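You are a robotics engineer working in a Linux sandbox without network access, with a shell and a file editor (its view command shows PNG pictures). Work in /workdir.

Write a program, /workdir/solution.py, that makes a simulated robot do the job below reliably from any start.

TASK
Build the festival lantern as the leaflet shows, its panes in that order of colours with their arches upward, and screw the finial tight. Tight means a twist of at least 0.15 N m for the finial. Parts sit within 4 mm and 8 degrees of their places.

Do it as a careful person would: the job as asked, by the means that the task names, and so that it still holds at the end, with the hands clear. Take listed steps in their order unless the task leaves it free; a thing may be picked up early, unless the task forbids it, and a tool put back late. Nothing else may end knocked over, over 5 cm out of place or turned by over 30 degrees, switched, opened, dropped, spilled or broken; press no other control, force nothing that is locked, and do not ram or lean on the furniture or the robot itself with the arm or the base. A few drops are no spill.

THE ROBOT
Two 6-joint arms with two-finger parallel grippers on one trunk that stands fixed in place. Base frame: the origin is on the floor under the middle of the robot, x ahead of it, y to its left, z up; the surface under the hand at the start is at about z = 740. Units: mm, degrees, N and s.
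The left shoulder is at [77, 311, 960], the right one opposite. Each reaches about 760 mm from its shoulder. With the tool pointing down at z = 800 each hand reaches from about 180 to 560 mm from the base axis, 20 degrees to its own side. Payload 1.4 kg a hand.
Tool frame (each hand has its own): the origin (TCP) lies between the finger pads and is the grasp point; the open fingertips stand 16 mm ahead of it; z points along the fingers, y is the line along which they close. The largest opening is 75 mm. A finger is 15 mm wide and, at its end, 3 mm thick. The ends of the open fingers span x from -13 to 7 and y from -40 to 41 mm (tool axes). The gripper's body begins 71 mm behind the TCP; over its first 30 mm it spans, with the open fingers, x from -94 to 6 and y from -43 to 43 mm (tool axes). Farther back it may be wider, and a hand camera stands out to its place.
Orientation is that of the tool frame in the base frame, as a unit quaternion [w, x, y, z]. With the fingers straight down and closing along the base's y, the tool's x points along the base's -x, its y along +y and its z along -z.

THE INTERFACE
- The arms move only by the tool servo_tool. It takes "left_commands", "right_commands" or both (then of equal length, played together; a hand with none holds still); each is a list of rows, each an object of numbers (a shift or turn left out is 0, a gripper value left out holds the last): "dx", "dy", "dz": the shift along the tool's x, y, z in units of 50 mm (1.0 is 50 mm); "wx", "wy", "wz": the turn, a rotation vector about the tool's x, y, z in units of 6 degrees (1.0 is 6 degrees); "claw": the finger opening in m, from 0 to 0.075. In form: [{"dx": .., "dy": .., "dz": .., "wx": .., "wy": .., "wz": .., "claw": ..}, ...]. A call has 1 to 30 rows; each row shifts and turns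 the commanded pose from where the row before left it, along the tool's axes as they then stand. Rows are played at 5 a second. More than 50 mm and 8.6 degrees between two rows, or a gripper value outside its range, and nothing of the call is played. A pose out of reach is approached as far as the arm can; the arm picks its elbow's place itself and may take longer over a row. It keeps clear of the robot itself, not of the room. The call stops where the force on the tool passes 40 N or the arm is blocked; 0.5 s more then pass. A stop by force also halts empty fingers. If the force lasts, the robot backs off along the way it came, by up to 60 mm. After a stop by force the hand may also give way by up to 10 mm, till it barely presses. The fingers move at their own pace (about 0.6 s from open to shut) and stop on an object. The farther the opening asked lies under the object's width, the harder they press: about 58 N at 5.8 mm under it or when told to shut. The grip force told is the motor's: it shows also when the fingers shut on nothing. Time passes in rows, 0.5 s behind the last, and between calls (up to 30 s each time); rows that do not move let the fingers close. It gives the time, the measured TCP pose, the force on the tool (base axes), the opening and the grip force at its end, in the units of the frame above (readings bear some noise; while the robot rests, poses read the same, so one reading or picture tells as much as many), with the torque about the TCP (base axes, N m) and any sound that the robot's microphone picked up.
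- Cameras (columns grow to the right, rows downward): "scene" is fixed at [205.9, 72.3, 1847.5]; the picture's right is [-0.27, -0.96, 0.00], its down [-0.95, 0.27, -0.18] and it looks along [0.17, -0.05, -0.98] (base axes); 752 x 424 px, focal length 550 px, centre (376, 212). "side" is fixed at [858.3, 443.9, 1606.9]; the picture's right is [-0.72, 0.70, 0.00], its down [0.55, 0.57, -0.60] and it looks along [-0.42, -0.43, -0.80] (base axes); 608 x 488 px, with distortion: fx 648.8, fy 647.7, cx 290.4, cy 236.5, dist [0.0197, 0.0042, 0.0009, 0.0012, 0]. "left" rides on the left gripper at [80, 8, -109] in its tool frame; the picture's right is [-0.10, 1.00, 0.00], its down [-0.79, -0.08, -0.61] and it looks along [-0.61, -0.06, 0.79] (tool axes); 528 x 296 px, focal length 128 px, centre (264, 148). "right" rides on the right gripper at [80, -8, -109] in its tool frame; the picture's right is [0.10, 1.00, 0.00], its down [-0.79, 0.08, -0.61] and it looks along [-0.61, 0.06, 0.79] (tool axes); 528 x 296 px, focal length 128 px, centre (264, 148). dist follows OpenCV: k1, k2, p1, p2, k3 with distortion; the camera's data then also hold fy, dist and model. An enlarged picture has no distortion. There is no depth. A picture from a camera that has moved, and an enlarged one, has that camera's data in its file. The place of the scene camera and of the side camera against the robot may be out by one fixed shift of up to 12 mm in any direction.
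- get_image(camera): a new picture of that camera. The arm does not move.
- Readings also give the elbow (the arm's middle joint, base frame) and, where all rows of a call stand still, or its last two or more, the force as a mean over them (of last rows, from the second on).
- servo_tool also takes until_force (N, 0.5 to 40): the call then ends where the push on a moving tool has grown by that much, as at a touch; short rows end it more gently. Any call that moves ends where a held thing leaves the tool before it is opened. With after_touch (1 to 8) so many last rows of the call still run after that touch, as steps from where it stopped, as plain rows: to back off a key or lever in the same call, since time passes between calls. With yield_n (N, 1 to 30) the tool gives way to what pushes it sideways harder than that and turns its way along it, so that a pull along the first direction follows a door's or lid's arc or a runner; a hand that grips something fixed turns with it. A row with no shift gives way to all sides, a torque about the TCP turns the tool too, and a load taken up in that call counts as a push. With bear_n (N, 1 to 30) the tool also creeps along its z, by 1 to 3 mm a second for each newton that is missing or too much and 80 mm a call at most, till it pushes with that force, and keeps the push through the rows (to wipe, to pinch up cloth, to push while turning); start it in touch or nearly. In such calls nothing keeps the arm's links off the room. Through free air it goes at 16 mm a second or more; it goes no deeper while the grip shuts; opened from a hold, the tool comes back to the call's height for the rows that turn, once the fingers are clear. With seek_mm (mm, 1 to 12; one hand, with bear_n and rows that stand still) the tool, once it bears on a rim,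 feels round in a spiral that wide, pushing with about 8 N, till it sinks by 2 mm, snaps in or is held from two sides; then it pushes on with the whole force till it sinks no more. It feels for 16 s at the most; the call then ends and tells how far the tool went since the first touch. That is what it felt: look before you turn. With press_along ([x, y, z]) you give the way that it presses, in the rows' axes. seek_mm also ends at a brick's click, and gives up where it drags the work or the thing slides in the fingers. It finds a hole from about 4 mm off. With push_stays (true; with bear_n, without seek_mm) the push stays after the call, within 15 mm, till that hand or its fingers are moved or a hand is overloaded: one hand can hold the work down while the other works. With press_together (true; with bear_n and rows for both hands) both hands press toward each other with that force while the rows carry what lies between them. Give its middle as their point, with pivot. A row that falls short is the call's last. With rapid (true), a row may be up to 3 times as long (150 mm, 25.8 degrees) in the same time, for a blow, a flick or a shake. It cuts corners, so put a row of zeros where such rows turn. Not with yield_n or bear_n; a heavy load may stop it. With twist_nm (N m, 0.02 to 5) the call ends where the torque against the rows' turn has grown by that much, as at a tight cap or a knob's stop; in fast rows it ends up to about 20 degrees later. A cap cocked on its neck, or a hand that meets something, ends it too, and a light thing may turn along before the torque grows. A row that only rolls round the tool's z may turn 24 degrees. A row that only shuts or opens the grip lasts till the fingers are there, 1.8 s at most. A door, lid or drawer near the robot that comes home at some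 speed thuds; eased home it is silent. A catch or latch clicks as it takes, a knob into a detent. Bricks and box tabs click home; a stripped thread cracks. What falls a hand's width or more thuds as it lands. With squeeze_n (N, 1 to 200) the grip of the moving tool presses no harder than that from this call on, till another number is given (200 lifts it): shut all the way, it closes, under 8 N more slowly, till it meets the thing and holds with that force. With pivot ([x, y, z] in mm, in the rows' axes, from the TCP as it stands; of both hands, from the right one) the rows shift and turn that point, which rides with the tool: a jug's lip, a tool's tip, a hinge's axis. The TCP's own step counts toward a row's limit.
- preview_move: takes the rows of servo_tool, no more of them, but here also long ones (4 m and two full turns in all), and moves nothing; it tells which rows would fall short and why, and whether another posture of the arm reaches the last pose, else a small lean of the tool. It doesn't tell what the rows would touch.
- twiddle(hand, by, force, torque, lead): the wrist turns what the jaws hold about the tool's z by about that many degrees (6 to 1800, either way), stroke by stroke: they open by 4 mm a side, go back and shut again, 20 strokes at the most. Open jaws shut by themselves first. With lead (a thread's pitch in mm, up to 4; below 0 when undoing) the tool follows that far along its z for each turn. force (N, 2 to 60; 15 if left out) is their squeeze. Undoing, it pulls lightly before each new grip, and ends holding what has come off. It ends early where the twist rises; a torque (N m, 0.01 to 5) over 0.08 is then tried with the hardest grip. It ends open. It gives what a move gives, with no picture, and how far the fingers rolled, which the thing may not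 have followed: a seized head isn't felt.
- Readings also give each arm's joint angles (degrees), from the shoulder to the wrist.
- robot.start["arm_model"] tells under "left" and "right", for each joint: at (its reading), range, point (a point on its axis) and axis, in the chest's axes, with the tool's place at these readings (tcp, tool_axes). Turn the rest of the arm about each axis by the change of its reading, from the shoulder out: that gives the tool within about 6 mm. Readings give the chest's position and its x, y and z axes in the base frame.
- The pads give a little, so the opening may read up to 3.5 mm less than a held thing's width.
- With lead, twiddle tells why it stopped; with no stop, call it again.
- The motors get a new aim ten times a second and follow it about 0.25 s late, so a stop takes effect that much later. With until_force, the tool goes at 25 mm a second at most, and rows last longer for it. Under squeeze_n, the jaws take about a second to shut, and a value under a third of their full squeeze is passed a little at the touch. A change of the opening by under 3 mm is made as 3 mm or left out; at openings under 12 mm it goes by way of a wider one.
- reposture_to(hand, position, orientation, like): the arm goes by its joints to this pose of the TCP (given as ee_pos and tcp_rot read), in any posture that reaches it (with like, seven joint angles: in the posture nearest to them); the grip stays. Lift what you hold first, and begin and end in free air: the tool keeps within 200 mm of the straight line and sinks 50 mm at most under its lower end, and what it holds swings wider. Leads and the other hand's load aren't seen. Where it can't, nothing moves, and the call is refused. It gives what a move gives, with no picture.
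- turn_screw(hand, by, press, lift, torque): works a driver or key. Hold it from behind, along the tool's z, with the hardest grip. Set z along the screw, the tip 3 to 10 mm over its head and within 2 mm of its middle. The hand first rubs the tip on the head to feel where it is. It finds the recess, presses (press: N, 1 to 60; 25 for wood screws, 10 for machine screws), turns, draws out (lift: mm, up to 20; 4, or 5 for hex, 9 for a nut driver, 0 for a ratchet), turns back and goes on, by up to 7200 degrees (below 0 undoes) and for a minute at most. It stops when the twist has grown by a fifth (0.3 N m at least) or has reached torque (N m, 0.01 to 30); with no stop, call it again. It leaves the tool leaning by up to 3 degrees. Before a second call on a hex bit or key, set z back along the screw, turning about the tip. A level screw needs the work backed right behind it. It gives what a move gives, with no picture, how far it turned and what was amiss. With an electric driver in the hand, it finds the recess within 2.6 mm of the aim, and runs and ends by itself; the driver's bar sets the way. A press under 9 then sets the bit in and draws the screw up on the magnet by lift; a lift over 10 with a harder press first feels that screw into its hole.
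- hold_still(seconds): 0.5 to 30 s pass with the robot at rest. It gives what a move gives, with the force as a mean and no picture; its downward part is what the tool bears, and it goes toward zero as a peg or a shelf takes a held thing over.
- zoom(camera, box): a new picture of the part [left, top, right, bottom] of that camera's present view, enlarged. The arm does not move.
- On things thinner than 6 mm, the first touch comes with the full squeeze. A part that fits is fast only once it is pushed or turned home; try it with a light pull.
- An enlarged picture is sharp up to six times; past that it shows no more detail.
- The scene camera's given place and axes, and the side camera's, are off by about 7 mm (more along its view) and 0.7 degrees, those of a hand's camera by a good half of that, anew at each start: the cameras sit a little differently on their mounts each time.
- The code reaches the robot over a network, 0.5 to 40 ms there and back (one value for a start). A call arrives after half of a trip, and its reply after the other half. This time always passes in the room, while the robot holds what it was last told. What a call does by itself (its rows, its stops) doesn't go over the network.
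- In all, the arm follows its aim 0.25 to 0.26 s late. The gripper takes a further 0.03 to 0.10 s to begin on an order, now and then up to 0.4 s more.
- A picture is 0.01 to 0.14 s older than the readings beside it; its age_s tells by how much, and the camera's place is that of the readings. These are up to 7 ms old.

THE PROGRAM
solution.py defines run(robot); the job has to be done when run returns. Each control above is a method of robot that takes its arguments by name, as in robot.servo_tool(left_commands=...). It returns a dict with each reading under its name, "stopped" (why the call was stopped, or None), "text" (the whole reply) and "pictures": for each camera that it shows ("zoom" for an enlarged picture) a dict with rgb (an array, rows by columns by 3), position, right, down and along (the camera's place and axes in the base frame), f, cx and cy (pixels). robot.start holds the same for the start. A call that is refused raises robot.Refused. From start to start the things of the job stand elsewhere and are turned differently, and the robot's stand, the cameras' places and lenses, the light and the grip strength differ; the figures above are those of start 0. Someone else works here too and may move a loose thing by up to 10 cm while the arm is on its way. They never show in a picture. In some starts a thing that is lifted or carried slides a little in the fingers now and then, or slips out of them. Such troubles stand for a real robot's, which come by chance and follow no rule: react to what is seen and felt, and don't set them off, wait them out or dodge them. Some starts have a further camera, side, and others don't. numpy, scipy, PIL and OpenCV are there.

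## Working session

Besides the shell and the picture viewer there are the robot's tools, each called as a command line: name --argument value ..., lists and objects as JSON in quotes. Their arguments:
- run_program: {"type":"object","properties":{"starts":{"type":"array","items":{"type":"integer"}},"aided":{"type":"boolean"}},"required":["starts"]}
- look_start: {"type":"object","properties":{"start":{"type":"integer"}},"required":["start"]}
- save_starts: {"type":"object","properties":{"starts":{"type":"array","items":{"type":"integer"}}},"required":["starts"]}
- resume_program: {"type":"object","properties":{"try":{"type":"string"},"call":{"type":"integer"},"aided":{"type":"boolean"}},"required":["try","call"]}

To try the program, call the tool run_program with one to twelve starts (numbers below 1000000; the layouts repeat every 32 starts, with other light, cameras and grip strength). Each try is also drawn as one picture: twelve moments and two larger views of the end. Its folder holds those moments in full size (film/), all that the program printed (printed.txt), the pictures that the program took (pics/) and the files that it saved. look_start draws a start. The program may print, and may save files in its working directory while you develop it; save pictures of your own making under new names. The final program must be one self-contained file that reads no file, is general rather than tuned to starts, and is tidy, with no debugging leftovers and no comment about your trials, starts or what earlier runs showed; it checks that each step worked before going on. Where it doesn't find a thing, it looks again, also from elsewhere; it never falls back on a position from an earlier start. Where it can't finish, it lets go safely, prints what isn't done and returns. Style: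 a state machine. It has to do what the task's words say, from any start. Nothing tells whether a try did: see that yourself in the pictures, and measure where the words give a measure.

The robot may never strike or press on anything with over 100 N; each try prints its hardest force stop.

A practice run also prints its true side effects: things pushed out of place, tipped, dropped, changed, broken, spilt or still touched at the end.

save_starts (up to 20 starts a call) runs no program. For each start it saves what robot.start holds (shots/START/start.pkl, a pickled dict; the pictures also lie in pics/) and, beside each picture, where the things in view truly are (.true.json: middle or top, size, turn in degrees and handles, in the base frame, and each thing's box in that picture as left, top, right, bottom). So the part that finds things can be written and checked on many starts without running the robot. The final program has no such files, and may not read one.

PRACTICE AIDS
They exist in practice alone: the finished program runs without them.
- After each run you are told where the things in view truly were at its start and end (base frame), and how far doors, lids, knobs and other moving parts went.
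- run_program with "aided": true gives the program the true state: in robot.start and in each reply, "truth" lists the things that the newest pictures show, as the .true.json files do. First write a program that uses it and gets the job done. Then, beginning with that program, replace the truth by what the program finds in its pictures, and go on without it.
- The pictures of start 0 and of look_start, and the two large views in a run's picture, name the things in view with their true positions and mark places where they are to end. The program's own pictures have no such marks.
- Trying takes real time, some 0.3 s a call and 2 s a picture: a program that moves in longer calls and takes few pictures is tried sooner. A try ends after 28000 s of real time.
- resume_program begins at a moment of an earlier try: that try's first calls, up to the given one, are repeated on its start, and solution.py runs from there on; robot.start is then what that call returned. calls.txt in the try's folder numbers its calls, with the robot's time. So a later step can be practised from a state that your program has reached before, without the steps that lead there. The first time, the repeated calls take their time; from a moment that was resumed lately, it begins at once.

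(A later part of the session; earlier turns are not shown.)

```bash
cd /workdir && cat src/g_find.py
```

```text
# ---------------------------------------------------------------------------- finding things

UPRIGHT, UPSIDE_DOWN, LYING = np.eye(3), turn([180, 0, 0]), turn([0, 90, 0])
RESTS = {   # the ways each part can lie on even ground
    'holder': [UPRIGHT, UPSIDE_DOWN, LYING], 'candle': [UPRIGHT, LYING], 'pillar': [LYING], 'ring': [UPRIGHT, UPSIDE_DOWN],
   
    'dome': [UPRIGHT, turn([0, 140, 0])], 'bead': [UPRIGHT, LYING, UPSIDE_DOWN], 'finial': [UPRIGHT, LYING, turn([0, 121, 0])],
    **{colour: [LYING] for colour in PANE_COLOURS},
}
DIRECTIONS = np.array([polar(math.sqrt(1 - z * z), 137.508 * k, z) for k, z in enumerate(np.linspace(-0.993, 0.993, 140))])
RANDOM = np.random.default_rng(0)


class Part(Body):
    """A loose part. Its origin is in the middle of its underside."""

    def __init__(self, name, T=None, steady=False):
        super().__init__(name, SOLIDS[name], T)
        self.steady = steady    # in a stand or in the lantern, so that it can serve as a landmark
        self.known = steady     # seen from near by since it last came to rest
        self.perched = False    # not lying as it would on even ground
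        self.middle = self.solids[0].middle
        self.skin = np.concatenate([solid.skin(3.0) for solid in self.solids])
        self.radius = np.linalg.norm(self.skin - self.middle, axis=1).max()
        self.corners = self.skin[np.unique((self.skin @ DIRECTIONS.T).argmax(0))]
        self.half_width = self.skin[:, 1].max()
        self.blur = 0.35 / self.half_width

    @property
    def centre(self):
        return carry(self.world, self.middle)

    @property
    def berth(self):
        """What a hand keeps clear of: its skin, but more round a pillar in the lantern, which jumps out at a touch."""
        return self.skin + 1.5 * unit(self.skin * [1, 1, 0]) * (self.name == 'pillar' and self.parent is not None)

    def doubt(self, shift, tilt, spin=None, about=None):
        """A covariance of its pose, for shifts along the world's axes and turns about its middle or another point."""
        frame = pose(self.middle if about is None else about, self.world[:3, :3].T)
        return scatter(frame, np.r_[np.broadcast_to(shift, 3), tilt, tilt, tilt if spin is None else spin])

    def doubt_in_hand(self, slide):
        """A covariance of its pose between two finger pads, where it can slide up or down and pivot."""
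        play = 0.2 * slide
        return self.doubt((0, 0, slide), 0) + scatter(inverse(self.T) @ PADS, [play, 0.2, play, 0.3, 1.6 * slide, 0.3])

    def height_over_ground(self, T):
        points = carry(T, self.skin)
        return float((points[:, 2] - ground(points)).min())

    def slide_from(self, T):
        """How far its ends lie from where they would at another pose."""
        ends = [np.zeros(3), 2 * self.middle]
        return float(np.linalg.norm(carry(self.T, ends) - carry(T, ends), axis=1).max())

    def alike(self, A, B):
        """Whether it lies about the same way at two poses."""
        across = abs(A[:3, 0] @ B[:3, 0]) if self.name in PANE_COLOURS else 1.0
        return norm(carry(A - B, self.middle)) < 7 and min(A[:3, 2] @ B[:3, 2], across) > 0.94

    @staticmethod
    def pinched(T, nominal):
        """The pose nearest to T that flat pads allow a part which they could hold at a nominal pose; in the tool's frame."""
        nominal = inverse(PADS) @ nominal
        return PADS @ from_step(to_step(inverse(PADS) @ T @ inverse(nominal)) * [1, 0, 1, 0, 1, 0]) @ nominal

    def level(self, within):
        """Sets it exactly as it would rest if it lies nearly so on even ground, and tells whether it does."""
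        axis, points = self.T[:3, 2], carry(self.T, self.skin)
        if np.ptp(ground(points[points[:, 2] < points[:, 2].min() + 0.4 * self.radius])) > 0:
            return False
        for rest in sorted(RESTS[self.name], key=lambda rest: abs(math.acos(rest[2, 2]) - math.acos(np.clip(axis[2], -1, 1)))):
            goal = np.r_[unit(axis[:2]) * norm(rest[:2, 2]), rest[2, 2]]
            rotation = swing_onto(axis, goal) @ self.T[:3, :3]
            if self.name in PANE_COLOURS:
                rotation = swing_onto(rotation[:, 1], rotation[:, 1] * [1, 1, 0]) @ rotation
            if norm(turn_vector(rotation @ self.T[:3, :3].T)) < within:
                self.T = pose(self.centre - rotation @ self.middle, rotation)
                return True
        return False

    def guises(self):
        """Its pose, and for the bead and the ring also the one with its two ends changed over; the more upright first."""
        poses = [self.T] + [self.T @ pose(2 * self.middle, UPSIDE_DOWN)] * (self.name in ('bead', 'ring'))
        return [T for T in poses if T[2, 2] > max(each[2, 2] for each in poses) - 1]

    def land(self, eye):
        """Shifts it along the line of sight till it rests on the ground, for pictures tell little of distance."""
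        sight = unit(self.centre - eye)
        self.T = shifted(self.T, sight * np.clip(self.height_over_ground(self.T) / max(-sight[2], 0.5), -8, 8))

    def resting(self, place, rotation):
        """Its pose on the ground with its middle over this place, leaning on the mat's edge where it would."""
        beyond = np.r_[MAT_LOW - place[:2], place[:2] - MAT_HIGH]
        axis = [(0, -1, 0), (1, 0, 0), (0, 1, 0), (-1, 0, 0)][beyond.argmax()]
        poses = []
        for lean in (0, 5, 9, 14, 19, 25) if -3 < beyond.max() < self.radius else (0,):
            leaning = turn(np.multiply(axis, lean)) @ rotation
            T = pose(np.r_[place[:2], 0] - leaning @ self.middle, leaning)
            poses.append(shifted(T, -self.height_over_ground(T) * UP))
        return min(poses, key=lambda T: carry(T, self.middle)[2])


def ground(points):
    """The height of the table, the mat or the lantern's base under each point."""
    flat = np.asarray(points)[..., :2]
    on_base = (np.abs(flat @ np.array([polar(1, angle)[:2] for angle in (0, 60, 120)]).T) < 76).all(-1)
    return np.where(on_base, FLOOR_Z, np.where(((flat > MAT_LOW) & (flat < MAT_HIGH)).all(-1), 0.0, TABLE_Z))


def find_board(view, height):
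    """The board's pose in the frame of the view's camera, from the outline of its blue mat at about this height."""
    cell = 6.0
    x, y = np.mgrid[0:1000:cell, -900:900:cell]
    pixels = view.project(np.stack([x, y, np.full_like(x, height)], -1))
    blue = np.tanh(likelihood(view.colour(pixels), MATERIAL['mat']) - 1.0) * view.inside(pixels)
    best = (-np.inf, None)
    for yaw in range(-30, 31, 2):
        around = np.mgrid[-50:51, -90:91].transpose(1, 2, 0) * cell @ turn([0, 0, yaw])[:2, :2]
        beyond = np.maximum(MAT_LOW - around, around - MAT_HIGH).max(-1)
        shape = np.where(beyond < 0, 1.0, -1.0) * (np.abs(beyond) < 40)
        score = cv2.filter2D(blue.astype(np.float32), -1, shape.astype(np.float32), borderType=cv2.BORDER_CONSTANT)
        i = np.unravel_index(score.argmax(), score.shape)
        best = max(best, (score[i], spun(yaw, (x[i], y[i], height))), key=lambda pair: pair[0])
    return best[1]


def find_leaflet(view):
    """The leaflet's pose, from its pale lower outline against the table."""
    outline = np.concatenate([np.linspace(a, b, 30) for a, b in (LEAFLET[:2], LEAFLET[[1, 2]], LEAFLET[[0, 3]])])
    outline = outline[outline[:, 2] < 200]
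    inward = 7 * np.where(outline[:, 2:] == 0, unit(LEAFLET[3] - LEAFLET[0]), -np.sign(outline * [0, 1, 0]))
    places = np.mgrid[130:280:5, -150:151:6, TABLE_Z:TABLE_Z + 1].reshape(3, -1).T
    best = (-np.inf, None)
    for yaw in range(-22, 23, 2):
        pixels = [view.project(places[:, None] + carry(spun(yaw), outline + side * inward)) for side in (1, -1)]
        inner, outer = (np.tanh((view.colour(each) @ [-1, 1, 0] + 0.44) / 0.08) for each in pixels)
        score = ((inner - outer) * view.inside(pixels[0]) * view.inside(pixels[1])).sum(1)
        best = max(best, (score.max(), spun(yaw, places[score.argmax()])), key=lambda pair: pair[0])
    return best[1]


def window(view, centre, radius, cells):
    """A square grid of pixels over what lies within a radius of a point, and the size in mm of one of its cells there."""
    far = max(carry(inverse(view.camera.world), centre)[2], radius)
    middle = view.project(centre)
    half = radius * view.f / far * math.hypot(1, norm(middle - view.centre) / view.f)
    steps = np.linspace(-half, half, cells)
    return middle + np.stack(np.meshgrid(steps, steps), -1), 2 * half / (cells - 1) * far / view.f


def evidence(views, part, others, cells=72):
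    """How much of a part's area in the views (in mm²) looks like it rather than like what lies behind; and that area."""
    good = area = 0.0
    for view in views:
        pixels, cell = window(view, part.centre, 1.12 * part.radius, cells)
        pixels = pixels[view.inside(pixels)]
        depth, material, _ = view.cast([part], pixels)
        pixels, material, depth = (each[np.isfinite(depth)] for each in (pixels, material, depth))
        behind_depth, behind, _ = view.cast(others, pixels)
        shows = (depth < behind_depth) & (material != behind)
        if shows.any():
            good += float(vote(view.colour(pixels[shows][None])[0], material[shows], behind[shows]).sum()) * cell ** 2
            area += int(shows.sum()) * cell ** 2
    return good, area


def borne_out(part, match, views, others):
    """Whether the views show a part where a match has put it: by its edges, or by fewer of them and its colours."""
    if match.shows(part):
        return True
    good, area = evidence(views, part, others)
    return match.support(part)[1] > 0.2 and good > 0.6 * max(area, 50.0)


def belied(part, view, others):
    """Whether a view shows the background where it ought to show a part."""
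    good, area = evidence([view], part, others, 40)
    scale = view.f / norm(part.centre - view.camera.world[:3, 3])
    return area > max(700.0, 120 / scale ** 2) and good < -0.3 * area


def likely_places(view, part, others):
    """Places on the table where a view has the part's colours and the other models do not explain them."""
    cell = 3.0
    x, y = np.mgrid[-240:340:cell, -700:480:cell]
    points = np.stack([x, y, ground(np.stack([x, y], -1)) + 8.0], -1)
    pixels = view.project(points)
    shows = view.inside(pixels)
    if not shows.any():
        return []
    behind, colour = view.cast(others, pixels[shows])[1], view.colour(pixels)[shows]
    materials = {int(material) for solid in part.solids for material in solid.material} - {MATERIAL['finger'], MATERIAL['bore']}
    gain = np.zeros(x.shape, np.float32)
    gain[shows] = np.max([vote(colour, material, behind) for material in materials], 0) * (behind != MATERIAL['other'])
    spot, around = (cv2.GaussianBlur(np.maximum(gain, 0), (0, 0), size * part.radius / cell) for size in (0.45, 1.3))
    gain = spot - around
    places = []
    while len(places) < 4 and gain.max() > 0.03:
        i = np.unravel_index(gain.argmax(), gain.shape)
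        places.append((float(gain[i]), view, points[i]))
        gain[np.hypot(x - x[i], y - y[i]) < 1.3 * part.radius] = 0
    return places


@functools.cache
def aspects(name):
    """For each of the DIRECTIONS: points that show on a part from there, their materials, and the area that they cover."""
    part, found = Part(name), []
    square = 2 * (np.outer(np.arange(2500) + 0.5, [0.7548777, 0.5698403]) % 1) - 1
    for direction in DIRECTIONS:
        eye = part.middle + 600 * direction
        rays = unit(part.middle + part.radius * square @ swing_onto(UP, direction)[:, :2].T - eye)
        depth, material, _ = cast([part], eye, rays)
        hits = np.flatnonzero(np.isfinite(depth))
        i = np.resize(hits, 96)
        found.append((eye + depth[i, None] * rays[i], material[i], 4 * part.radius ** 2 * len(hits) / len(rays)))
    return [np.array(each) for each in zip(*found)]


class Clues:
    """How far the colours round a place in a view speak for each material of a part, rather than for the other things."""

    CELLS = 120

    def __init__(self, view, part, others, place, reach):
        self.view, self.part, self.eye = view, part, view.camera.world[:3, 3]
        self.far = norm(place - self.eye)
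        pixels, _ = window(view, place, reach, self.CELLS)
        self.corner, self.cell = pixels[0, 0], pixels[0, 1, 0] - pixels[0, 0, 0]
        self.depth, behind = (each.reshape(self.CELLS, -1) for each in view.cast(others, pixels.reshape(-1, 2))[:2])
        colour, shows = view.colour(pixels), view.inside(pixels)
        shows[[0, -1]] = shows[:, [0, -1]] = False
        self.votes = np.zeros((len(MATERIAL), self.CELLS, self.CELLS))
        for material in np.unique(aspects(part.name)[1]):
            self.votes[material] = cv2.GaussianBlur(vote(colour, material, behind), (0, 0), 0.6) * shows

    def score(self, poses):
        """For each of many poses, the area (in mm²) that speaks for it less the area that speaks against it."""
        points, materials, areas = aspects(self.part.name)
        eyes = np.einsum('nji,nj->ni', poses[:, :3, :3], self.eye - poses[:, :3, 3]) - self.part.middle
        k = (eyes @ DIRECTIONS.T).argmax(1)
        points = carry_each(poses, points[k])
        column, row = np.clip(np.rint((self.view.project(points) - self.corner) / self.cell), 0, self.CELLS - 1).astype(int).T
        shows = np.linalg.norm(points - self.eye, axis=2) < self.depth[row.T, column.T] + 2
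        return (self.votes[materials[k], row.T, column.T] * shows).mean(1) * areas[k] * self.far ** 2 / (eyes ** 2).sum(1)


def varied(poses, doubt, count):
    """So many poses at random round each of these, with this covariance."""
    steps = RANDOM.multivariate_normal(np.zeros(6), doubt, len(poses) * count)
    return np.repeat(poses, count, 0) @ poses_of(steps[:, :3], turns_of(steps[:, 3:]))


def heights(part, poses):
    """How high a part is over the ground at each of many poses."""
    corners = carry_each(poses, part.corners)
    return (corners[..., 2] - ground(corners)).min(1)


def climb(clues, part, poses, doubt):
    """Varies the most promising of many poses till they suit the clues. Gives the best few that differ, with their scores."""
    def scores(poses):
        height = heights(part, poses) * (part.parent is None)
        afloat = np.maximum(height, 0) * (len(clues) > 1)
        poses[:, 2, 3] += afloat - height
        return sum(each.score(poses) for each in clues) / len(clues) * (1 - np.minimum(afloat, 12) / 120)

    flip = pose(2 * part.middle, UPSIDE_DOWN) if part.parent is None else np.eye(4)
    score = scores(poses)
    for k, share in enumerate(np.geomspace(1, 0.1, 14)):
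        best = np.argsort(-score)[:64]
        poses = poses[best]
        if k == 6:
            poses[40:] = poses[:24] @ flip
        tries = varied(poses, share ** 2 * doubt, 12)
        tries[::12] = poses
        score = scores(tries).reshape(-1, 12)
        poses, score = tries[12 * np.arange(len(poses)) + score.argmax(1)], score.max(1)
    found = []
    for i in np.argsort(-score)[:40]:
        if score[i] > 0.7 * score.max() > 0 and not any(part.alike(poses[i], T) for _, T in found):
            found.append((float(score[i]), poses[i]))
    return found[:5]


def likely_poses(views, part, others, place, spread, guesses=()):
    """The poses, with their scores, in which a part may rest within spread of a place."""
    count, rests = 1500, RESTS[part.name]
    rotations = np.r_[turns_of(RANDOM.uniform(0, 360, (count, 1)) * UP) @ np.resize(rests, (count, 3, 3)),
                      Rotation.from_quat(RANDOM.normal(size=(count, 4))).as_matrix()]
    poses = poses_of(place + RANDOM.normal(0, spread / 2, (2 * count, 3)) - rotations @ part.middle, rotations)
    poses[:, 2, 3] -= heights(part, poses)
    doubt = scatter(pose(part.middle), [1.5 + part.radius / 18] * 3 + [10] * 3)
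    if len(guesses):
        poses = np.r_[poses, guesses, varied(np.array(guesses), doubt, 200)]
    clues = [Clues(view, part, others, place, part.radius + 1.3 * spread) for view in views]
    return climb(clues, part, poses, doubt)


def settle(views, part, others, loose=()):
    """Matches a resting part to views, freely and then as on even ground. Keeps the better; gives how well it is borne out."""
    def match(shift, tilt, searches):
        if len(views) == 1:
            part.land(views[0].camera.world[:3, 3])
        free = {part: part.doubt(shift, tilt, 8), **{view.camera: [0.5, 0.5, 0.5, 0.1, 0.1, 0.1] for view in loose}}
        return Match(views, others + [part], free, searches, [part] + others[:4] * bool(loose), 3.0)

    def score(match):
        (good, area), edges = evidence(views, part, others, 110), match.support(part, 2.0)[1]
        least = max(0.35 * area, min(0.25 * part.radius, 0.6 * part.half_width) * part.radius)
        unusual = part.name == 'holder' and part.T[2, 2] < 0.8
        return good * math.sqrt(edges) * (good > least and edges > 0.35) * (0.8 if unusual else 1.0)

    match((3, 3, 2), 6, [10, 7])
    best = (score(match((2, 2, 1.5), 5, [5, 4])), part.T, True)
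    if part.level(45 if len(views) == 1 else 8) and (len(views) == 1 or abs(part.height_over_ground(part.T)) < 4):
        match((2, 2, 0.5), 0.2, [7, 5])
        best = max(best, (1.12 * score(match((1, 1, 0.3), 0.2, [4])), part.T, False), key=lambda each: each[0])
    return best


def keep_best(part, candidates, others):
    """Gives a part the best of some poses, each with the views that suggest it. Tells whether any is borne out."""
    best = (0.0, part.T, part.perched)
    for views, part.T in candidates:
        best = max(best, settle(views, part, others, views[1:]), key=lambda each: each[0])
    _, part.T, part.perched = best
    part.T = part.guises()[0]
    return best[0] > 0


def find_near(views, part, others, guesses=()):
    """Works out how a part rests near where it is thought to be, from views of that place. Tells whether it is there."""
    poses = likely_poses(views, part, others, part.centre, 22, [part.T, *guesses])
    return keep_best(part, [(views, T) for T in [part.T] + [T for _, T in poses]], others)


def find_part(views, part, others, ruled_out=()):
    """Searches views of the table for a part, except at some places. Sets its pose and tells whether it was found."""
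    places, poses = list(ruled_out), []
    for _, _, place in sorted((each for view in views for each in likely_places(view, part, others)), key=lambda each: -each[0]):
        if len(places) < 6 + len(ruled_out) and all(norm((place - other)[:2]) > 0.6 * part.radius for other in places):
            places.append(place)
            view = min(views, key=lambda view: np.abs(view.project(place) / view.size - 0.5).max())
            poses += [(score, [view], T) for score, T in likely_poses([view], part, others, place, 0.3 * part.radius + 4)[:3]]
    return keep_best(part, [each[1:] for each in sorted(poses, key=lambda each: -each[0])[:8]], others)


def find_in_hand(views, part, others, before):
    """Works out how a part has slid in the fingers since it had a pose there. Tells whether the views bear that out."""
    hand, guesses = part.parent.world, [part.T]
    poses = varied(np.array([hand @ before]), part.doubt_in_hand(9), 1500)
    clues = [Clues(view, part, others, part.centre, part.radius + 25) for view in views]
    guesses += [part.pinched(inverse(hand) @ T, before) for _, T in climb(clues, part, poses, part.doubt_in_hand(3))]
    best = (0.0, guesses[0])
    for T in guesses:
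        part.T = T
        count, edges = Match(views, others + [part], {part: part.doubt_in_hand(3)}, [11, 7, 4], [part]).support(within=2.0)
        good, area = evidence(views, part, others)
        if good > 0.35 * area and edges > 0.4 and count > 10:
            best = max(best, (good * edges * (1.15 if T is guesses[0] else 1), part.T), key=lambda pair: pair[0])
    part.T = best[1]
    return best[0] > 0
```

```bash
cd /workdir && cat src/h_arm.py src/i_room.py
```

```text
# ---------------------------------------------------------------------------- cameras and arms

class Setback(Exception):
    """A step has not worked out."""


class Eye:
    """One of the robot's cameras."""

    def __init__(self, robot, name):
        picture = robot.start['pictures'][name]
        axes = squared(np.c_[picture['right'], picture['down'], picture['along']])
        self.robot, self.name, self.body = robot, name, Body(name, T=pose(picture['position'], axes))
        self.balances = []
        self.wide = self.view(picture)

    def view(self, picture, wide=True):
        balance = mat_colour(picture['rgb']) if wide else None
        if balance is not None:
            self.balances.append(balance)
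        return View(picture, self.body, np.median(self.balances, 0) if self.balances else USUAL_MAT)

    def look(self):
        self.wide = self.view(self.robot.get_image(camera=self.name)['pictures'][self.name])
        return self.wide

    def zoom(self, point, radius):
        """An enlarged view of what lies within a radius of a point."""
        size = self.wide.size
        far = max(carry(inverse(self.body.world), point)[2], 30.0)
        half = size * np.clip(radius * self.wide.f / far / size[1], 1 / 12, 0.49)
        middle = np.clip(self.wide.project(point) + 0.5, half, size - half)
        reply = self.robot.zoom(camera=self.name, box=[float(each) for each in np.r_[middle - half, middle + half]])
        return self.view(reply['pictures']['zoom'], wide=False)


class Arm:
    """An arm: where its hand truly is, and how to send it somewhere.

    The readings miss some faults: offsets of the joints, their sag under weight, play in the wrist, and the
    true places of the arm's foot and of its fingers. Each look through the hand's camera tells more about them.
    """

    FAULTS = np.r_[0.4, 0.45, 0.1, 2.2, 1.5, 1.6, 0.05, 0.05, 0.35, 0.9, 0.35, 0.05,
                   16, 12, 16, 0.4, 1.0, 0.7, 0.5, 0.5, 0.5, 0.2, 0.2, 0.2]
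    DRIFT = np.r_[0.05, 0.03, 0.03, 0.08, 0.08, 0.08, np.zeros(6), 0.25, 0.25, 0.25, np.zeros(9)]
    PLAY = 11   # the fault that is the first joint's play
    FRICTION = np.r_[0.03, 0.12, 0.06, 0.10, 0.10, 0.10]     # how far each motor trails its aim
    SOFTNESS = np.r_[0.17, 0.17, 0.12, 4.2, 4.2, 6.0]        # and how much farther for each N m
    ROW = ('dx', 'dy', 'dz', 'wx', 'wy', 'wz')

    def __init__(self, robot, side):
        start = robot.start
        self.robot, self.side, self.outward = robot, side, 1 if side == 'left' else -1
        chest = pose(start['chest position'], squared(np.transpose(start['chest axes'])))
        self.linkage = Linkage(start['arm_model'][side], chest)
        self.tool, self.load, self.ready = Body('hand', T=self.reading_in(start)), None, False
        self.eye = Eye(robot, side)
        self.eye.body.attach(self.tool)
        self.eye.body.solids = CAMERA_SOLIDS
        self.board, self.faults, self.spread = np.eye(4), np.zeros(len(self.FAULTS)), np.diag(self.FAULTS ** 2)
        self.faults[self.PLAY] = 0.12
        self.sense, self.sag = np.zeros(6), np.zeros(6)     # which way each joint last went; how far it rests off its aim
        self.push, self.rub = 0.0, 4.0      # how hard the fingers are to press downward; the force that friction feigns
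        self.note(start)
        self.aim = self.read

    # where the hand is

    def reading_in(self, reply):
        return pose(reply[self.side + '_ee_pos'], Rotation.from_quat(np.roll(reply[self.side + '_tcp_rot'], -1)).as_matrix())

    def note(self, reply):
        self.read, self.stopped = self.reading_in(reply), reply.get('stopped')
        if f'{self.side} hand out of reach' in reply.get('text', ''):
            self.stopped = self.stopped or 'out of reach'
        self.gap = reply[self.side + '_finger_gap']
        self.force, self.torque = np.array(reply[self.side + '_ft_force']), np.array(reply[self.side + '_torque'])
        self.tool.solids = hand_solids(round(self.gap))
        self.locate()

    def locate(self):
        root = pose(self.linkage.root)
        self.foot = inverse(self.board) @ root @ from_step(self.faults[12:18]) @ inverse(root)
        self.fingers = from_step(self.faults[18:])
        self.joints = self.linkage.solve(self.read, clip=True)
        self.joints = self.joints + self.give(self.joints) @ self.faults[:12]
        self.tool.T = self.pose_at(self.joints)

    def levers(self, joints):
        """The levers on each joint of weights at the upper arm, the forearm, the wrist, the gripper and the pads."""
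        T, points, axes = self.linkage.chain(joints)
        middles = np.r_[(points[1:3] + points[2:4]) / 2, points[4:5], carry(T, [[-44, 0, -100], PADS[:3, 3]])]
        levers = (np.cross(UP, middles - points[:, None]) * axes[:, None]).sum(-1)
        return levers * (np.arange(6)[:, None] <= [1, 2, 3, 5, 5])

    def give(self, joints):
        """How far the joints stand from their readings for one unit of each of their faults."""
        load = self.levers(joints) @ [1.0, 1.0, 0.6, 0.9, -self.push / 9.81] / 100
        return np.c_[np.eye(6), np.diag(load)[:, 1:5], np.diag(np.tanh(10 * load))[:, 3], -np.diag(self.sense)[:, 0]]

    def lead(self, joints, push):
        """How far the motors' aims must lie beyond these joint angles for the fingers to press downward so hard."""
        return self.SOFTNESS * self.levers(joints)[:, -1] * push / 1000

    def twist_about(self, point):
        """The torque on the hand about the upright through a point."""
        return self.torque[2] + np.cross(self.tool.T[:3, 3] - point, self.force)[2] / 1000

    def pose_at(self, joints):
        return self.foot @ self.linkage.chain(joints)[0] @ self.fingers

    def joints_for(self, T):
        return self.linkage.solve(inverse(self.foot) @ T @ inverse(self.fingers))

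    def margin(self, joints):
        return self.linkage.margin(joints - self.faults[:6])

    def bones(self, joints):
        """The tool's pose at these joint angles, and points along the middle of the forearm and the wrist."""
        T, points, _ = self.linkage.chain(joints)
        T = self.foot @ T @ self.fingers
        elbow, wrist, hinge = carry(self.foot, points[2:5])
        crossing = carry(T, self.linkage.crossing)
        return T, np.r_[np.linspace(elbow, wrist, 8)[3:], np.linspace(wrist, crossing, 3)[1:],
                        np.linspace(crossing, crossing + 75 * unit(hinge - crossing), 3)[1:]]

    def distance(self, way, other):
        """How near to the other arm this one comes along a way, from middle to middle."""
        def points(arm, joints):
            T, links = arm.bones(joints)
            return np.r_[links, carry(T, [(0, 0, 0), (-70, 0, -80), (-20, 0, -80), (-45, 0, -160), (80, 0, -120)])]

        theirs = points(other, other.joints)
        return min(np.linalg.norm(points(self, joints)[:, None] - theirs, axis=2).min() for joints in way)

    def reading_for(self, joints):
        """What the joints read when they stand at these angles."""
        nearly = joints - self.give(joints) @ self.faults[:12]
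        return joints - self.give(nearly) @ self.faults[:12]

    def effects(self):
        """How the hand's pose, in its own frame, depends on the faults."""
        T, points, axes = self.linkage.chain(self.joints)
        points, axes = np.r_[points, [self.linkage.root] * 3], np.r_[axes, np.eye(3)]
        turns = np.c_[np.radians(np.cross(axes, T[:3, 3] - points)) @ T[:3, :3], axes @ T[:3, :3]].T
        return np.c_[turns[:, :6] @ self.give(self.joints), np.r_[T[:3, :3].T, np.zeros((3, 3))], turns[:, 6:], np.eye(6)]

    def doubt(self, wobble=1.0):
        """The covariance of the hand's pose before a look."""
        self.spread = self.spread + np.diag((wobble * self.DRIFT) ** 2)
        return self.effects() @ self.spread @ self.effects().T

    def forget(self):
        self.spread = np.diag(self.FAULTS ** 2)

    def learn(self, seen, doubt):
        """Takes in the pose of the hand that a look has shown, and its covariance."""
        effects = self.effects()
        before = effects @ self.spread @ effects.T
        gain = self.spread @ effects.T @ np.linalg.inv(before)
        for _ in range(2):
            self.locate()
            self.faults = self.faults + gain @ to_step(inverse(self.tool.T) @ seen)
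        self.spread = self.spread - gain @ (before - doubt) @ gain.T
        self.locate()

    # moving it

    def play(self, readings, claw=None, **options):
        """Aims the tool at one pose after another, a row each if it is near. Tells whether all rows were played."""
        aims = [self.aim]
        for goal in readings:
            start, (far, angle) = aims[-1], apart(aims[-1], goal)
            count = math.ceil(max(far / 48, angle / 8.3, 0.1))
            aims += [between(start, goal, (k + 1) / count) for k in range(count)]
        steps = [to_step(inverse(a) @ b) / [50, 50, 50, 6, 6, 6] for a, b in zip(aims, aims[1:])]
        rows = [dict(zip(self.ROW, map(float, step))) for step in steps]
        if claw is not None:
            rows[max(len(rows) - 6, 0)]['claw'] = float(np.clip(claw, 0, 75)) / 1000
        for first in range(0, len(rows), 30):
            self.note(self.robot.servo_tool(**{self.side + '_commands': rows[first:first + 30]}, **options))
            if self.stopped:
                self.aim, self.push = self.read, 0.0
                return False
            self.aim = aims[min(first + 30, len(rows))]
        return True

    def aims_for(self, way, push):
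        """The aims that take the joints along a way, with a lead for their friction, their play and the push."""
        aims = []
        for before, joints, self.push in zip([self.joints] + way, way, np.linspace(self.push, push, len(way) + 1)[1:]):
            self.sense = np.clip(self.sense + (joints - before) / 0.08, -1, 1)
            lead = self.sense * self.FRICTION + self.sag + self.lead(joints, self.push)
            aims.append(self.linkage.chain(self.reading_for(joints) + lead)[0])
        return aims

    def follow(self, way, claw=None, free=True, push=0.0):
        """Moves by these joint angles, ending with this push; free tells that nothing is touched on the way."""
        start, aims = self.aim, self.aims_for(way, push)
        self.play(aims + aims[-1:] * (3 if push else 1), claw)
        trouble = self.stopped
        if norm(self.force) > (12 + 2 * self.rub if free else push + 25) or 'force' in (trouble or ''):
            trouble = trouble or 'it has touched something'
            reached = int(np.argmin([apart(aim, self.read)[0] for aim in aims]))
            self.play(([start] + aims)[reached::-1][:5] + [([start] + aims)[max(reached - 4, 0)]])
        if trouble:
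            raise Setback(f'the {self.side} arm was stopped: {trouble}')
        if free:
            trail = self.linkage.solve(self.aim, True) - self.linkage.solve(self.read, True)
            self.sag = np.clip(0.4 * self.sag + 0.6 * (trail - self.sense * self.FRICTION), -1, 1)
            self.rub += 0.2 * (norm(self.force) - self.rub)

    def line(self, start, end, pace):
        """Joint angles along the straight line between two poses."""
        far, angle = apart(start, end)
        count = math.ceil(max(far, 4.5 * angle, 0.01) / pace)
        way = self.joints_for(np.array([between(start, end, (k + 1) / count) for k in range(count)]))
        if self.margin(way).min() < 0:
            raise Setback(f'the {self.side} arm cannot reach there')
        return list(way)

    def glide(self, T, pace=8.0, free=True, push=0.0):
        self.follow(self.line(self.tool.T, T, pace), free=free, push=push)

    def grips(self, width):
        return max(0.8, width - 4.5) < self.gap < width + 2.5

    def open(self, gap):
        self.push = 0.0
        self.play([self.aim] * 3, gap)

    def shut(self, squeeze):
        self.play([self.aim] * 6, 0, squeeze_n=squeeze)


# ---------------------------------------------------------------------------- what is in the way

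class Bulk:
    """The room that a hand takes up at one opening, with what it holds, in the tool's frame."""

    def __init__(self, hulls):
        self.skin = np.concatenate([hull.skin(7.0) for hull in hulls])
        self.low, self.high = self.skin.min(0), self.skin.max(0)
        self.hulls = hulls

    @staticmethod
    @functools.cache
    def of_hand(gap):
        camera = box((70, -25, -140), (108, 25, -102))
        stalk = Hull(np.r_[camera, box((-20, -20, -150), (-10, 20, -105))], 'finger')
        heel = Hull(box((-98, -27 - gap / 2, -70), (-66, 27 + gap / 2, -50)), 'finger')
        return Bulk(hand_solids(gap) + [stalk, heel])

    @staticmethod
    def of_load(part):
        low, high = part.skin.min(0), part.skin.max(0)
        if part.name in PANE_COLOURS:
            corners = box(low, high)
        else:
            corners = [polar(1.035 * high[1], angle, z) for angle in range(0, 360, 30) for z in (low[2], high[2])]
        return Bulk([Hull(carry(part.T, corners), 'other')])

    def distance(self, points, limit):
        points = points[((points > self.low - limit) & (points < self.high + limit)).all(1)]
        return min([limit] + [distance_to(hull, points) for hull in self.hulls])


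def distance_to(hull, points):
    return (hull.planes[:, :3] @ points.T + hull.planes[:, 3:]).max(0).min(initial=np.inf)


class Room:
    """The things round the robot, as far as they are known."""

    FAR = 25.0

    def __init__(self, board, leaflet):
        self.fixtures, self.parts = fixtures(), []
        self.mishaps = []   # poses of a hand in which something has gone wrong
        _, mat, self.base, stands = self.fixtures
        self.fittings, self.stands = (np.concatenate([solid.skin(3.0) for solid in solids])
                                      for solids in (self.base.solids[1:], stands.solids))
        table = box((-400, -1000, -60), (600, 1000, TABLE_Z))
        self.leaflet = Body('leaflet', [Hull(np.r_[LEAFLET, LEAFLET * [0, 1, 0] + [150, 0, 0]], 'other')], leaflet)
        leaflet = carry(leaflet, (self.leaflet.solids[0].corners - [75, 0, 0]) * [1.12, 1.02, 1.1] + [75, 0, 0])
        chest = carry(inverse(board), box((-100, -450, 600), (163, 450, 853)))
        self.floors = [Hull(table, 'table'), mat.solids[0]]
        shoulders = [carry(inverse(board), [polar(67, angle, z) + [60, y, 0] for angle in range(0, 360, 30) for z in (600, 1000)])
                     for y in (-300, 300)]
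        self.walls = [Hull(corners, 'other') for corners in [leaflet, chest] + shoulders]

    def scene(self, *without):
        return self.fixtures + [self.leaflet] + [part for part in self.parts if part not in without]

    def obstacles(self, *without):
        parts = [part for part in self.parts if part not in without and (part.parent is None or part.rides_on(self.base))]
        return np.concatenate([self.stands, carry(self.base.T, self.fittings)] + [carry(part.world, part.berth) for part in parts])

    def clearance(self, arm, joints, bulks, obstacles):
        """How far a hand, its load and its wrist are from the ground, and from all other things."""
        T, links = arm.bones(joints)
        skin = carry(T, np.concatenate([bulk.skin for bulk in bulks]))
        obstacles = obstacles[np.abs(obstacles - T[:3, 3]).max(1) < 330]
        local = carry(inverse(T), obstacles)
        high = obstacles[obstacles[:, 2] > links[:, 2].min() - 70][::3]
        around = [bulk.distance(local, self.FAR) for bulk in bulks]
        around += [min(distance_to(wall, skin) - 4, distance_to(wall, links) - 42) for wall in self.walls]
        around.append(np.linalg.norm(high[:, None] - links, axis=2).min(initial=np.inf) - 42)
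        below = [distance_to(floor, skin) for floor in self.floors]
        below.append(distance_to(self.base.solids[0], carry(inverse(self.base.T), skin)))
        return min(self.FAR, *below), min(around)
```

```bash
cd /workdir && cat src/j_plan.py
```

```text
# ---------------------------------------------------------------------------- planning

DOWN = np.diag([-1.0, 1.0, -1.0])   # fingers down, the camera toward the robot


@dataclasses.dataclass(frozen=True, eq=False)
class Grip:
    """A way to hold a part."""
    T: np.ndarray           # the tool's pose in the part's frame
    width: float
    cost: float
    squeeze: float = 30.0
    spare: float = 16.0     # how much wider than the part the fingers open to take it
    edgewise: bool = False  # whether it takes a pane by the top of its side edges
    scrape: bool = False    # whether the fingertips have to touch the ground


def pinch(point, tilt, pad, spin=0):
    """The tool's pose that puts a place (x, z) of the pads on a point. A positive tilt lowers the camera's side."""
    rotation = turn([0, 0, spin]) @ DOWN @ turn([0, -tilt, 0])
    return pose(point - rotation @ [pad[0], 0, pad[1]], rotation)


@functools.cache
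def grips_for(name):
    def fan(point, reach, width, tilts=range(-140, 141, 10), spin=0, cost=0.0, **more):
        point = point * UP if np.isscalar(point) else np.array(point)
        return [Grip(pinch(point, tilt, (0.8, reach), spin), width, cost + min(abs(tilt) / 45, 2) ** 2, **more)
                for tilt in tilts]

    if name in PANE_COLOURS:
        faces = [grip for aside, tilts in ((0, range(-30, 31, 10)), (8, range(25, 46, 5)), (14, range(40, 56, 5)))
                 for grip in fan((0, aside, 79), 12, 4, tilts, 90, aside / 8, spare=14.0)]
        edges = [Grip(pinch((0, 0, 86 - EDGE_HOLD), tilt, (5.7 if tilt > 0 else -4.0, 16)), 47, 3 + abs(tilt) / 45,
                      squeeze=15.0, spare=12.0, edgewise=True) for tilt in (-45, -35, 25, 35, 45, 55)]
        flat = [Grip(pinch((1.3 * side, 0, height), side * tilt, (6.7 if side * (tilt - 90) > 0 else -5.0, 16)), 47,
                     8 + abs(tilt - 90) / 20 + abs(height - 70) / 15, squeeze=25.0, spare=12.0, scrape=True)
                for side in (1, -1) for tilt in (45, 56, 62, 70, 80, 90, 105, 120, 135) for height in (70, 45, 20)]
        return faces + edges + flat
    return {
        'holder': fan(11, 12, 46, spare=18.0),
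        'candle': fan(22, 10, 38, spare=18.0),
        'pillar': fan(74, 6, 14.4) + [grip for height, width, cost in ((76, 14.4, 3), (56, 14.4, 4), (34, 14.4, 6), (20, 14.4, 10),
                                                                       (97, 7.8, 16), (5, 9, 18))
                                      for grip in fan(height, 13.5, width, range(-140, 141, 14), cost=cost)],
        'ring': [grip for spin in (90, 270) for grip in fan((58.4, 0, 7.5), 13.5, 25.2, range(-45, 46, 5), spin, squeeze=45.0)],
        'dome': fan(63, 12, 17.6, range(-60, 61, 5), squeeze=45.0),
        'bead': fan(8.5, 12.5, 25.2, range(-140, 141, 5)),
        'finial': fan(9, 12.5, 25.5, range(-140, 141, 5), squeeze=40.0),
    }[name]


EDGE_HOLD = 4.5     # how much of a pane's side edges the fingertips take
LEANING = pose(9 * UP, turn([0, -10, 0]))   # how a pane that is held so is let go in its slot, clear of the pillars


@functools.cache
def likenesses(name):
    """The turns about its own axis that leave a part looking the same."""
    return np.array([spun(angle) for angle in range(0, 360, 180 if name in PANE_COLOURS else 60 if name == 'ring' else 10)])


class Spot(Body):
    """Where a part rests or is to rest.

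    mouth is how far it goes into what takes it, and play how far it can lie off the middle there.
    Each way lists shifts by which it can come and go. swivels tells that closing fingers can turn it to suit them.
    """

    def __init__(self, T, mouth=0.0, play=0.3, parent=None, ways=None, swivels=False):
        super().__init__('spot', (), T, parent)
        self.mouth, self.play, self.slot, self.swivels = mouth, play, ways is not None, swivels
        self.ways = ways or [[(mouth + 3) * UP, (mouth + 20) * UP]]

    def manners(self, grip):
        """The manners to take or leave a part here in a grip: (its offset while held, the fingers' opening, a cost)."""
        if grip.edgewise and self.slot and self.parent:
            return [(LEANING, grip.width + 3, 36)]
        manners = [(np.eye(4), grip.width + grip.spare, 0)] + [(np.eye(4), grip.width + 8, 8)] * (not self.mouth)
        pad = pose(carry(grip.T, PADS[:3, 3]), self.world[:3, :3].T)
        for skew in (-46, -23, 23, 46) * self.swivels:
            span = (grip.width + 22 * abs(math.sin(math.radians(skew)))) / math.cos(math.radians(skew))
            manners.append((pad @ spun(skew) @ inverse(pad), span + 10, 6 + abs(skew) / 4))
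        return manners

    def nearest(self, part):
        """The pose in which a part sits here that is nearest to the one it has."""
        return min(self.world @ likenesses(part.name), key=lambda T: apart(T, part.world)[1])

    def holds(self, part):
        """Whether a part sits here."""
        return (self.mouth > 0 and norm(part.world[:3, 3] - self.world[:3, 3]) < 3.5 + self.play
                and angle_between(part.world[:3, 2], self.world[:3, 2]) < 4)


@dataclasses.dataclass(frozen=True, eq=False)
class Stance:
    """How a hand holds a part at a spot."""
    arm: Arm
    grip: Grip
    spot: Spot
    offset: np.ndarray      # the part's pose in the spot's frame
    opening: float          # how wide the fingers open there
    way: list               # the shifts by which it comes and goes
    back: np.ndarray        # the shift by which the open hand comes and goes
    cost: float

    @property
    def seat(self):
        return self.spot.world @ self.offset

    @property
    def tool(self):
        return self.seat @ self.grip.T

    @property
    def short(self):
        """How far the part is left to drop."""
        return self.offset[2, 3] * self.spot.slot


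def free_stands(room, part):
    """The stands that would take a part."""
    stands = PILLAR_STANDS if part.name == 'pillar' else PANE_STANDS if part.name in PANE_COLOURS else []
    others = np.concatenate([carry(other.world, other.skin) for other in room.parts if other is not part])
    return [Spot(T, 12) for T in stands if np.linalg.norm(others - T[:3, 3] - 12 * UP, axis=1).min() > 6 + part.half_width]


class Planner:
    """Finds hands, grips and stances for one part, among the other things as they stand."""

    def __init__(self, room, arms, part, lenient=False):
        """A lenient planner uses up the reserve that a strict one leaves for how things truly turn out."""
        self.room, self.arms, self.part = room, arms, part
        self.least_margin, self.least_room = (1.5, -0.7) if lenient else (3.5, 0.5)
        self.obstacles = room.obstacles(part)

    def reachable(self, arm, grip, spot):
        """The stances that the ground and the joints allow, with the cost of their postures; the cheapest first."""
        found = []
        for (offset, opening, extra), way in itertools.product(spot.manners(grip), spot.ways):
            offsets = offset @ likenesses(self.part.name)
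            corners = carry_each(spot.world @ offsets @ grip.T, hand_corners(opening))
            offsets = offsets[(corners[..., 2] - ground(corners)).min(1) > self.least_room - 0.2]
            if not len(offsets):
                continue
            tools = spot.world @ offsets @ grip.T
            way, backs = [shift - offset[2, 3] * spot.slot * UP for shift in way], 32 * unit(UP - tools[:, :3, 2])
            poses = np.repeat(tools[None], len(way) + 2, 0)
            poses[1, :, :3, 3] += backs
            poses[2:, :, :3, 3] += np.array(way)[:, None]
            joints = arm.joints_for(poses)
            margin = arm.margin(joints).min(0)
            cost = extra + 30 / np.maximum(margin, 1) + ((joints[0, :, 4] - 90) / 45) ** 2 + (joints[0, :, 5] / 90) ** 2
            for T in self.room.mishaps:
                cost += 7 * ((np.abs(tools[:, :3, 3] - T[:3, 3]).max(1) < 45) & ((tools[:, :3, :3] * T[:3, :3]).sum((1, 2)) > 2.93))
            found += [(Stance(arm, grip, spot, offsets[i], opening, way, backs[i], cost[i]), joints[:, i])
                      for i in np.flatnonzero(margin > self.least_margin)]
        return sorted(found, key=lambda each: each[0].cost)

    def crowding(self, stance, joints):
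        """The cost of how near to other things a stance brings the hand."""
        shut, wide = round(stance.grip.width), round(stance.opening)
        checks = [(joints[0], wide), (joints[0], shut), (joints[1], wide)] + [(posture, shut) for posture in joints[2:]]
        least = Room.FAR
        for posture, gap in checks:
            below, around = self.room.clearance(stance.arm, posture, [Bulk.of_hand(gap)], self.obstacles)
            least = min(least, around)
            if min(below + 0.2, least) < self.least_room:
                return np.inf
        return 60 / (least + 1.5) - 60 / (Room.FAR + 1.5)

    def stance(self, arm, grip, spot, limit=np.inf):
        """The cheapest stance of a hand with a grip at a spot; None if there is none under the limit."""
        best = None
        for stance, joints in self.reachable(arm, grip, spot)[:14]:
            if stance.cost >= limit:
                break
            cost = stance.cost + self.crowding(stance, joints)
            if cost < limit:
                best, limit = dataclasses.replace(stance, cost=cost), cost
        return best

    def holds(self, spot):
        """The best stance at a spot for each hand and grip that has one."""
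        stances = [self.stance(arm, grip, spot) for arm in self.arms for grip in grips_for(self.part.name)]
        return sorted(filter(None, stances), key=lambda stance: stance.cost + stance.grip.cost)

    def link(self, holds, spot, limit=np.inf):
        """The cheapest way to have the part at a spot in one of these holds, as (cost, hold, stance at the spot)."""
        best = (limit, None, None)
        for hold in holds:
            cost = hold.cost + hold.grip.cost
            other = self.stance(hold.arm, hold.grip, spot, best[0] - cost)
            if other:
                best = (cost + other.cost, hold, other)
        return best

    def rests(self):
        """Free spots where the part can be set down, the handiest first."""
        part, stands = self.part, free_stands(self.room, self.part)
        places = np.mgrid[-165:90:35, -370:380:37].reshape(2, -1).T
        free = np.linalg.norm(places[:, None] - self.obstacles[::5, :2], axis=2).min(1) - part.radius
        handy = np.abs(places[:, 1]) / 6 + np.abs(carry(self.arms[0].board, np.c_[places, 0 * free])[:, 0] - 390)
        chosen = []
        for i in np.argsort(handy - 2 * np.minimum(free, 70)):
            inside = (places[i] - part.radius > MAT_LOW).all() and (places[i] + part.radius < MAT_HIGH).all()
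            if inside and free[i] > 22 and len(chosen) < 6 and all(norm(places[i] - other) > 60 for other in chosen):
                chosen.append(places[i])
        rotations = [] if stands else [UPRIGHT]
        if part.world[2, 2] < 0.5 and part.name not in ('ring', 'dome'):
            sides = [LYING] + [LYING @ turn([0, 0, 90])] * (part.name in PANE_COLOURS and abs(part.world[2, 0]) < 0.85)
            rotations += [turn([0, 0, angle]) @ side for side in sides for angle in range(0, 360, 30)]
        return stands + [Spot(part.resting(place, rotation)) for place in chosen for rotation in rotations]

    def transfer(self, takes, goal, direct=True):
        """The next move that brings the part to its goal, at once or by way of a rest: (cost, take, put)."""
        best = self.link(takes, goal) if direct else (np.inf, None, None)
        source = self.part.world
        puts = self.holds(goal) if takes and best[0] > DETOUR else []
        for rest in self.rests() if puts else []:
            if apart(rest.T, source)[0] > 25 or angle_between(rest.T[:3, 2], source[:3, 2]) > 15:
                more, onward, _ = self.link(puts, rest, best[0] - DETOUR / 2 - takes[0].cost)
                cost, take, put = self.link(takes, rest, best[0] - DETOUR / 2 - more) if onward else (0, None, None)
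                if take and cost + more + DETOUR / 2 < best[0]:
                    best = (cost + more + DETOUR / 2, take, put)
        return best

    def next_move(self, takes, goal, direct=True):
        """As transfer; where that finds no way, a move toward a stand, or at least to a handier rest."""
        best = self.transfer(takes, goal, direct)
        if takes and not best[1] and self.part.world[2, 2] < 0.9:
            for stand in free_stands(self.room, self.part)[:3]:
                cost, take, put = self.transfer(takes, stand)
                best = min(best, (cost + 2 * DETOUR, take, put), key=lambda move: move[0])
        if takes and not best[1]:
            for rest in self.rests():
                cost, take, put = self.link(takes, rest, best[0] - 4 * DETOUR)
                if take and apart(rest.T, self.part.world)[0] > 40:
                    best = (cost + 4 * DETOUR, take, put)
        return best


DETOUR = 32.0       # from this cost on, a rest on the way is considered
ELBOW_ROOM = 140.0  # how far the two arms keep apart, from middle to middle
STROKE_OPENING = 42 # how wide the fingers are when they swing back round the finial


def hand_corners(opening):
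    """The corners of a hand that meet the ground first, in the tool's frame."""
    corners = (6.7, opening / 2 + 2.7, 16), (-5, opening / 2 + 2.7, 16), (-98, opening / 2 + 27, -50), (108, 25, -102), (108, 25, -140)
    return np.array([(x, side * y, z) for x, y, z in corners for side in (1, -1)])


def raised(arm, joints, height):
    """The joint angles that put the hand so much higher, leaning outward no more than its reach asks; or None."""
    T = shifted(arm.pose_at(joints), height * UP)
    axis = unit(np.cross(T[:3, 3] - carry(arm.foot, arm.linkage.root), UP))
    options = arm.joints_for(np.array([pose(T[:3, 3], turn(axis * lean) @ T[:3, :3]) for lean in range(0, 70, 2)]))
    enough = np.flatnonzero(arm.margin(options) >= min(5.0, arm.margin(joints)))
    return options[enough[0]] if len(enough) else None


def divided(arm, a, b, pace):
    """Joint angles from a to b, so close that the hand moves no more than pace from one to the next."""
    poses = [arm.pose_at(joints) for joints in np.linspace(a, b, 7)]
    fastest = max(max(far, 4.2 * angle) for far, angle in map(apart, poses, poses[1:]))
    return list(np.linspace(a, b, math.ceil(6 * fastest / pace + 1e-6) + 1)[1:])


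def route(room, arm, goal, gap):
    """A free way for an arm to these joint angles: up, across and down, as a list of joint angles for each row."""
    bulks = [Bulk.of_hand(round(gap))] + ([Bulk.of_load(arm.load)] if arm.load else [])
    obstacles = room.obstacles()

    def clearance(joints):
        return min(room.clearance(arm, joints, bulks, obstacles))

    def ladder(foot):
        rungs = [(foot, clearance(foot))]
        for height in range(20, 260, 20):
            rung = raised(arm, foot, height)
            if rung is None or np.abs(rung - rungs[-1][0]).max() > 30 or clearance(rung) < min(rungs[0][1] - 1.5, 1.0):
                break
            rungs.append((rung, clearance(rung)))
        return rungs

    up, down = ladder(arm.joints), ladder(goal)
    for need in (15, 8, 3):
        for i, j in sorted(itertools.product(range(len(up)), range(len(down))), key=sum):
            if min(up[i][1], down[j][1]) < need:
                continue
            across = divided(arm, up[i][0], down[j][0], 10.0)
            if all(clearance(across[k]) >= need for k in np.argsort(np.arange(len(across)) * 0.618 % 1)):
                legs = [(a[0], b[0], min(a[1], b[1])) for rungs in (up[:i + 1], down[j::-1]) for a, b in zip(rungs, rungs[1:])]
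                way = [divided(arm, a, b, np.clip(1.5 * room_left, 7, 22)) for a, b, room_left in legs]
                way.insert(i, [up[i][0]] + divided(arm, up[i][0], down[j][0], 1.5 * need + 5) + [down[j][0]])
                return sum(way, [])
    raise Setback(f'no free way for the {arm.side} arm')


def lookout(room, arm, worker):
    """Joint angles from which an arm's camera sees the lantern, clear of the arm that works there; or None."""
    home = heading(carry(arm.foot, arm.linkage.root))
    bulks, obstacles = [Bulk.of_hand(75)], room.obstacles()
    for far, aside, tilt in itertools.product((320, 370, 430), (15, 0, 30, 45, 60), (25, 15, 35)):
        azimuth = home - aside * arm.outward
        rotation = turn([0, 0, azimuth + 180]) @ DOWN @ turn([0, -tilt, 0])
        joints = arm.joints_for(pose(polar(far, azimuth, 260) - rotation @ arm.eye.body.T[:3, 3], rotation))
        if (arm.margin(joints) > 5 and arm.distance([joints], worker) > ELBOW_ROOM + 30
                and min(room.clearance(arm, joints, bulks, obstacles)) > 20):
            return joints
    return None


def viewpoints(room, arm, part):
    """Joint angles for up to two looks at a resting part, from sides that differ."""
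    target, scene = part.centre, room.scene(part)
    marks = target + np.array([polar(0.6 * part.radius, angle) for angle in range(0, 360, 45)] + [np.zeros(3)])
    home = heading(carry(arm.foot, arm.linkage.root) - target)
    options = []
    for aside, (rise, tilt), far in itertools.product(range(-75, 76, 25), ((70, 5), (55, 15), (55, 30), (42, 30), (42, 45)),
                                                      (0, 60, 140)):
        direction = polar(math.cos(math.radians(rise)), home + aside, math.sin(math.radians(rise)))
        eye = target + (160 + part.radius + far) * direction
        rotation = turn([0, 0, home + aside + 180]) @ DOWN @ turn([0, -tilt, 0])
        joints = arm.joints_for(pose(eye - rotation @ arm.eye.body.T[:3, 3], rotation))
        if arm.margin(joints) > 6:
            clear = cast(scene, eye, unit(marks - eye))[0] > np.linalg.norm(marks - eye, axis=1) - 22
            options.append((clear.mean() - far / 400 - abs(abs(aside) - 35) / 300 - abs(rise - 50) / 300 + 0.15 * RANDOM.random(), direction, joints))
    bulks, obstacles, chosen = [Bulk.of_hand(75)], room.obstacles(), []
    for _, direction, joints in sorted(options, key=lambda option: -option[0]):
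        if (len(chosen) < 2 and all(angle_between(direction, other) > 28 for other, _ in chosen)
                and min(room.clearance(arm, joints, bulks, obstacles)) > 20):
            chosen.append((direction, joints))
    return [joints for _, joints in chosen]


def swing_range(room, arm, centre, hold, push):
    """How far a hand can swing to either side about the upright through a point, where it has this hold and push."""
    bulks, obstacles, ends = [Bulk.of_hand(STROKE_OPENING)], room.obstacles(), []
    for sense in (-1, 1):
        ends.append(0)
        for angle in range(0, 67, 6):
            joints = arm.joints_for(spun(sense * angle, centre) @ hold)
            if (arm.margin(joints) < 6 or arm.margin(joints + arm.lead(joints, push)) < 4
                    or min(room.clearance(arm, joints, bulks, obstacles)) < 2):
                break
            ends[-1] = sense * angle
    return ends


def best_strokes(room, arms, centre, push):
    """The hand and the hold that can turn the finial farthest in one stroke, and the two ends of that stroke."""
    options = []
    for arm, tilt in itertools.product(arms, (50, 45, 55, 40, 60, 65)):
        outward = heading(centre - carry(arm.foot, arm.linkage.root))
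        hold = spun(outward) @ pinch(10 * UP, tilt, (0.8, 12.5))
        low, high = swing_range(room, arm, centre, hold, push)
        options.append((min(high - low, 120) - abs(tilt - 50) - 3 * arms.index(arm), arm, hold, low, high))
    return max(options, key=lambda option: option[0])[1:]
```

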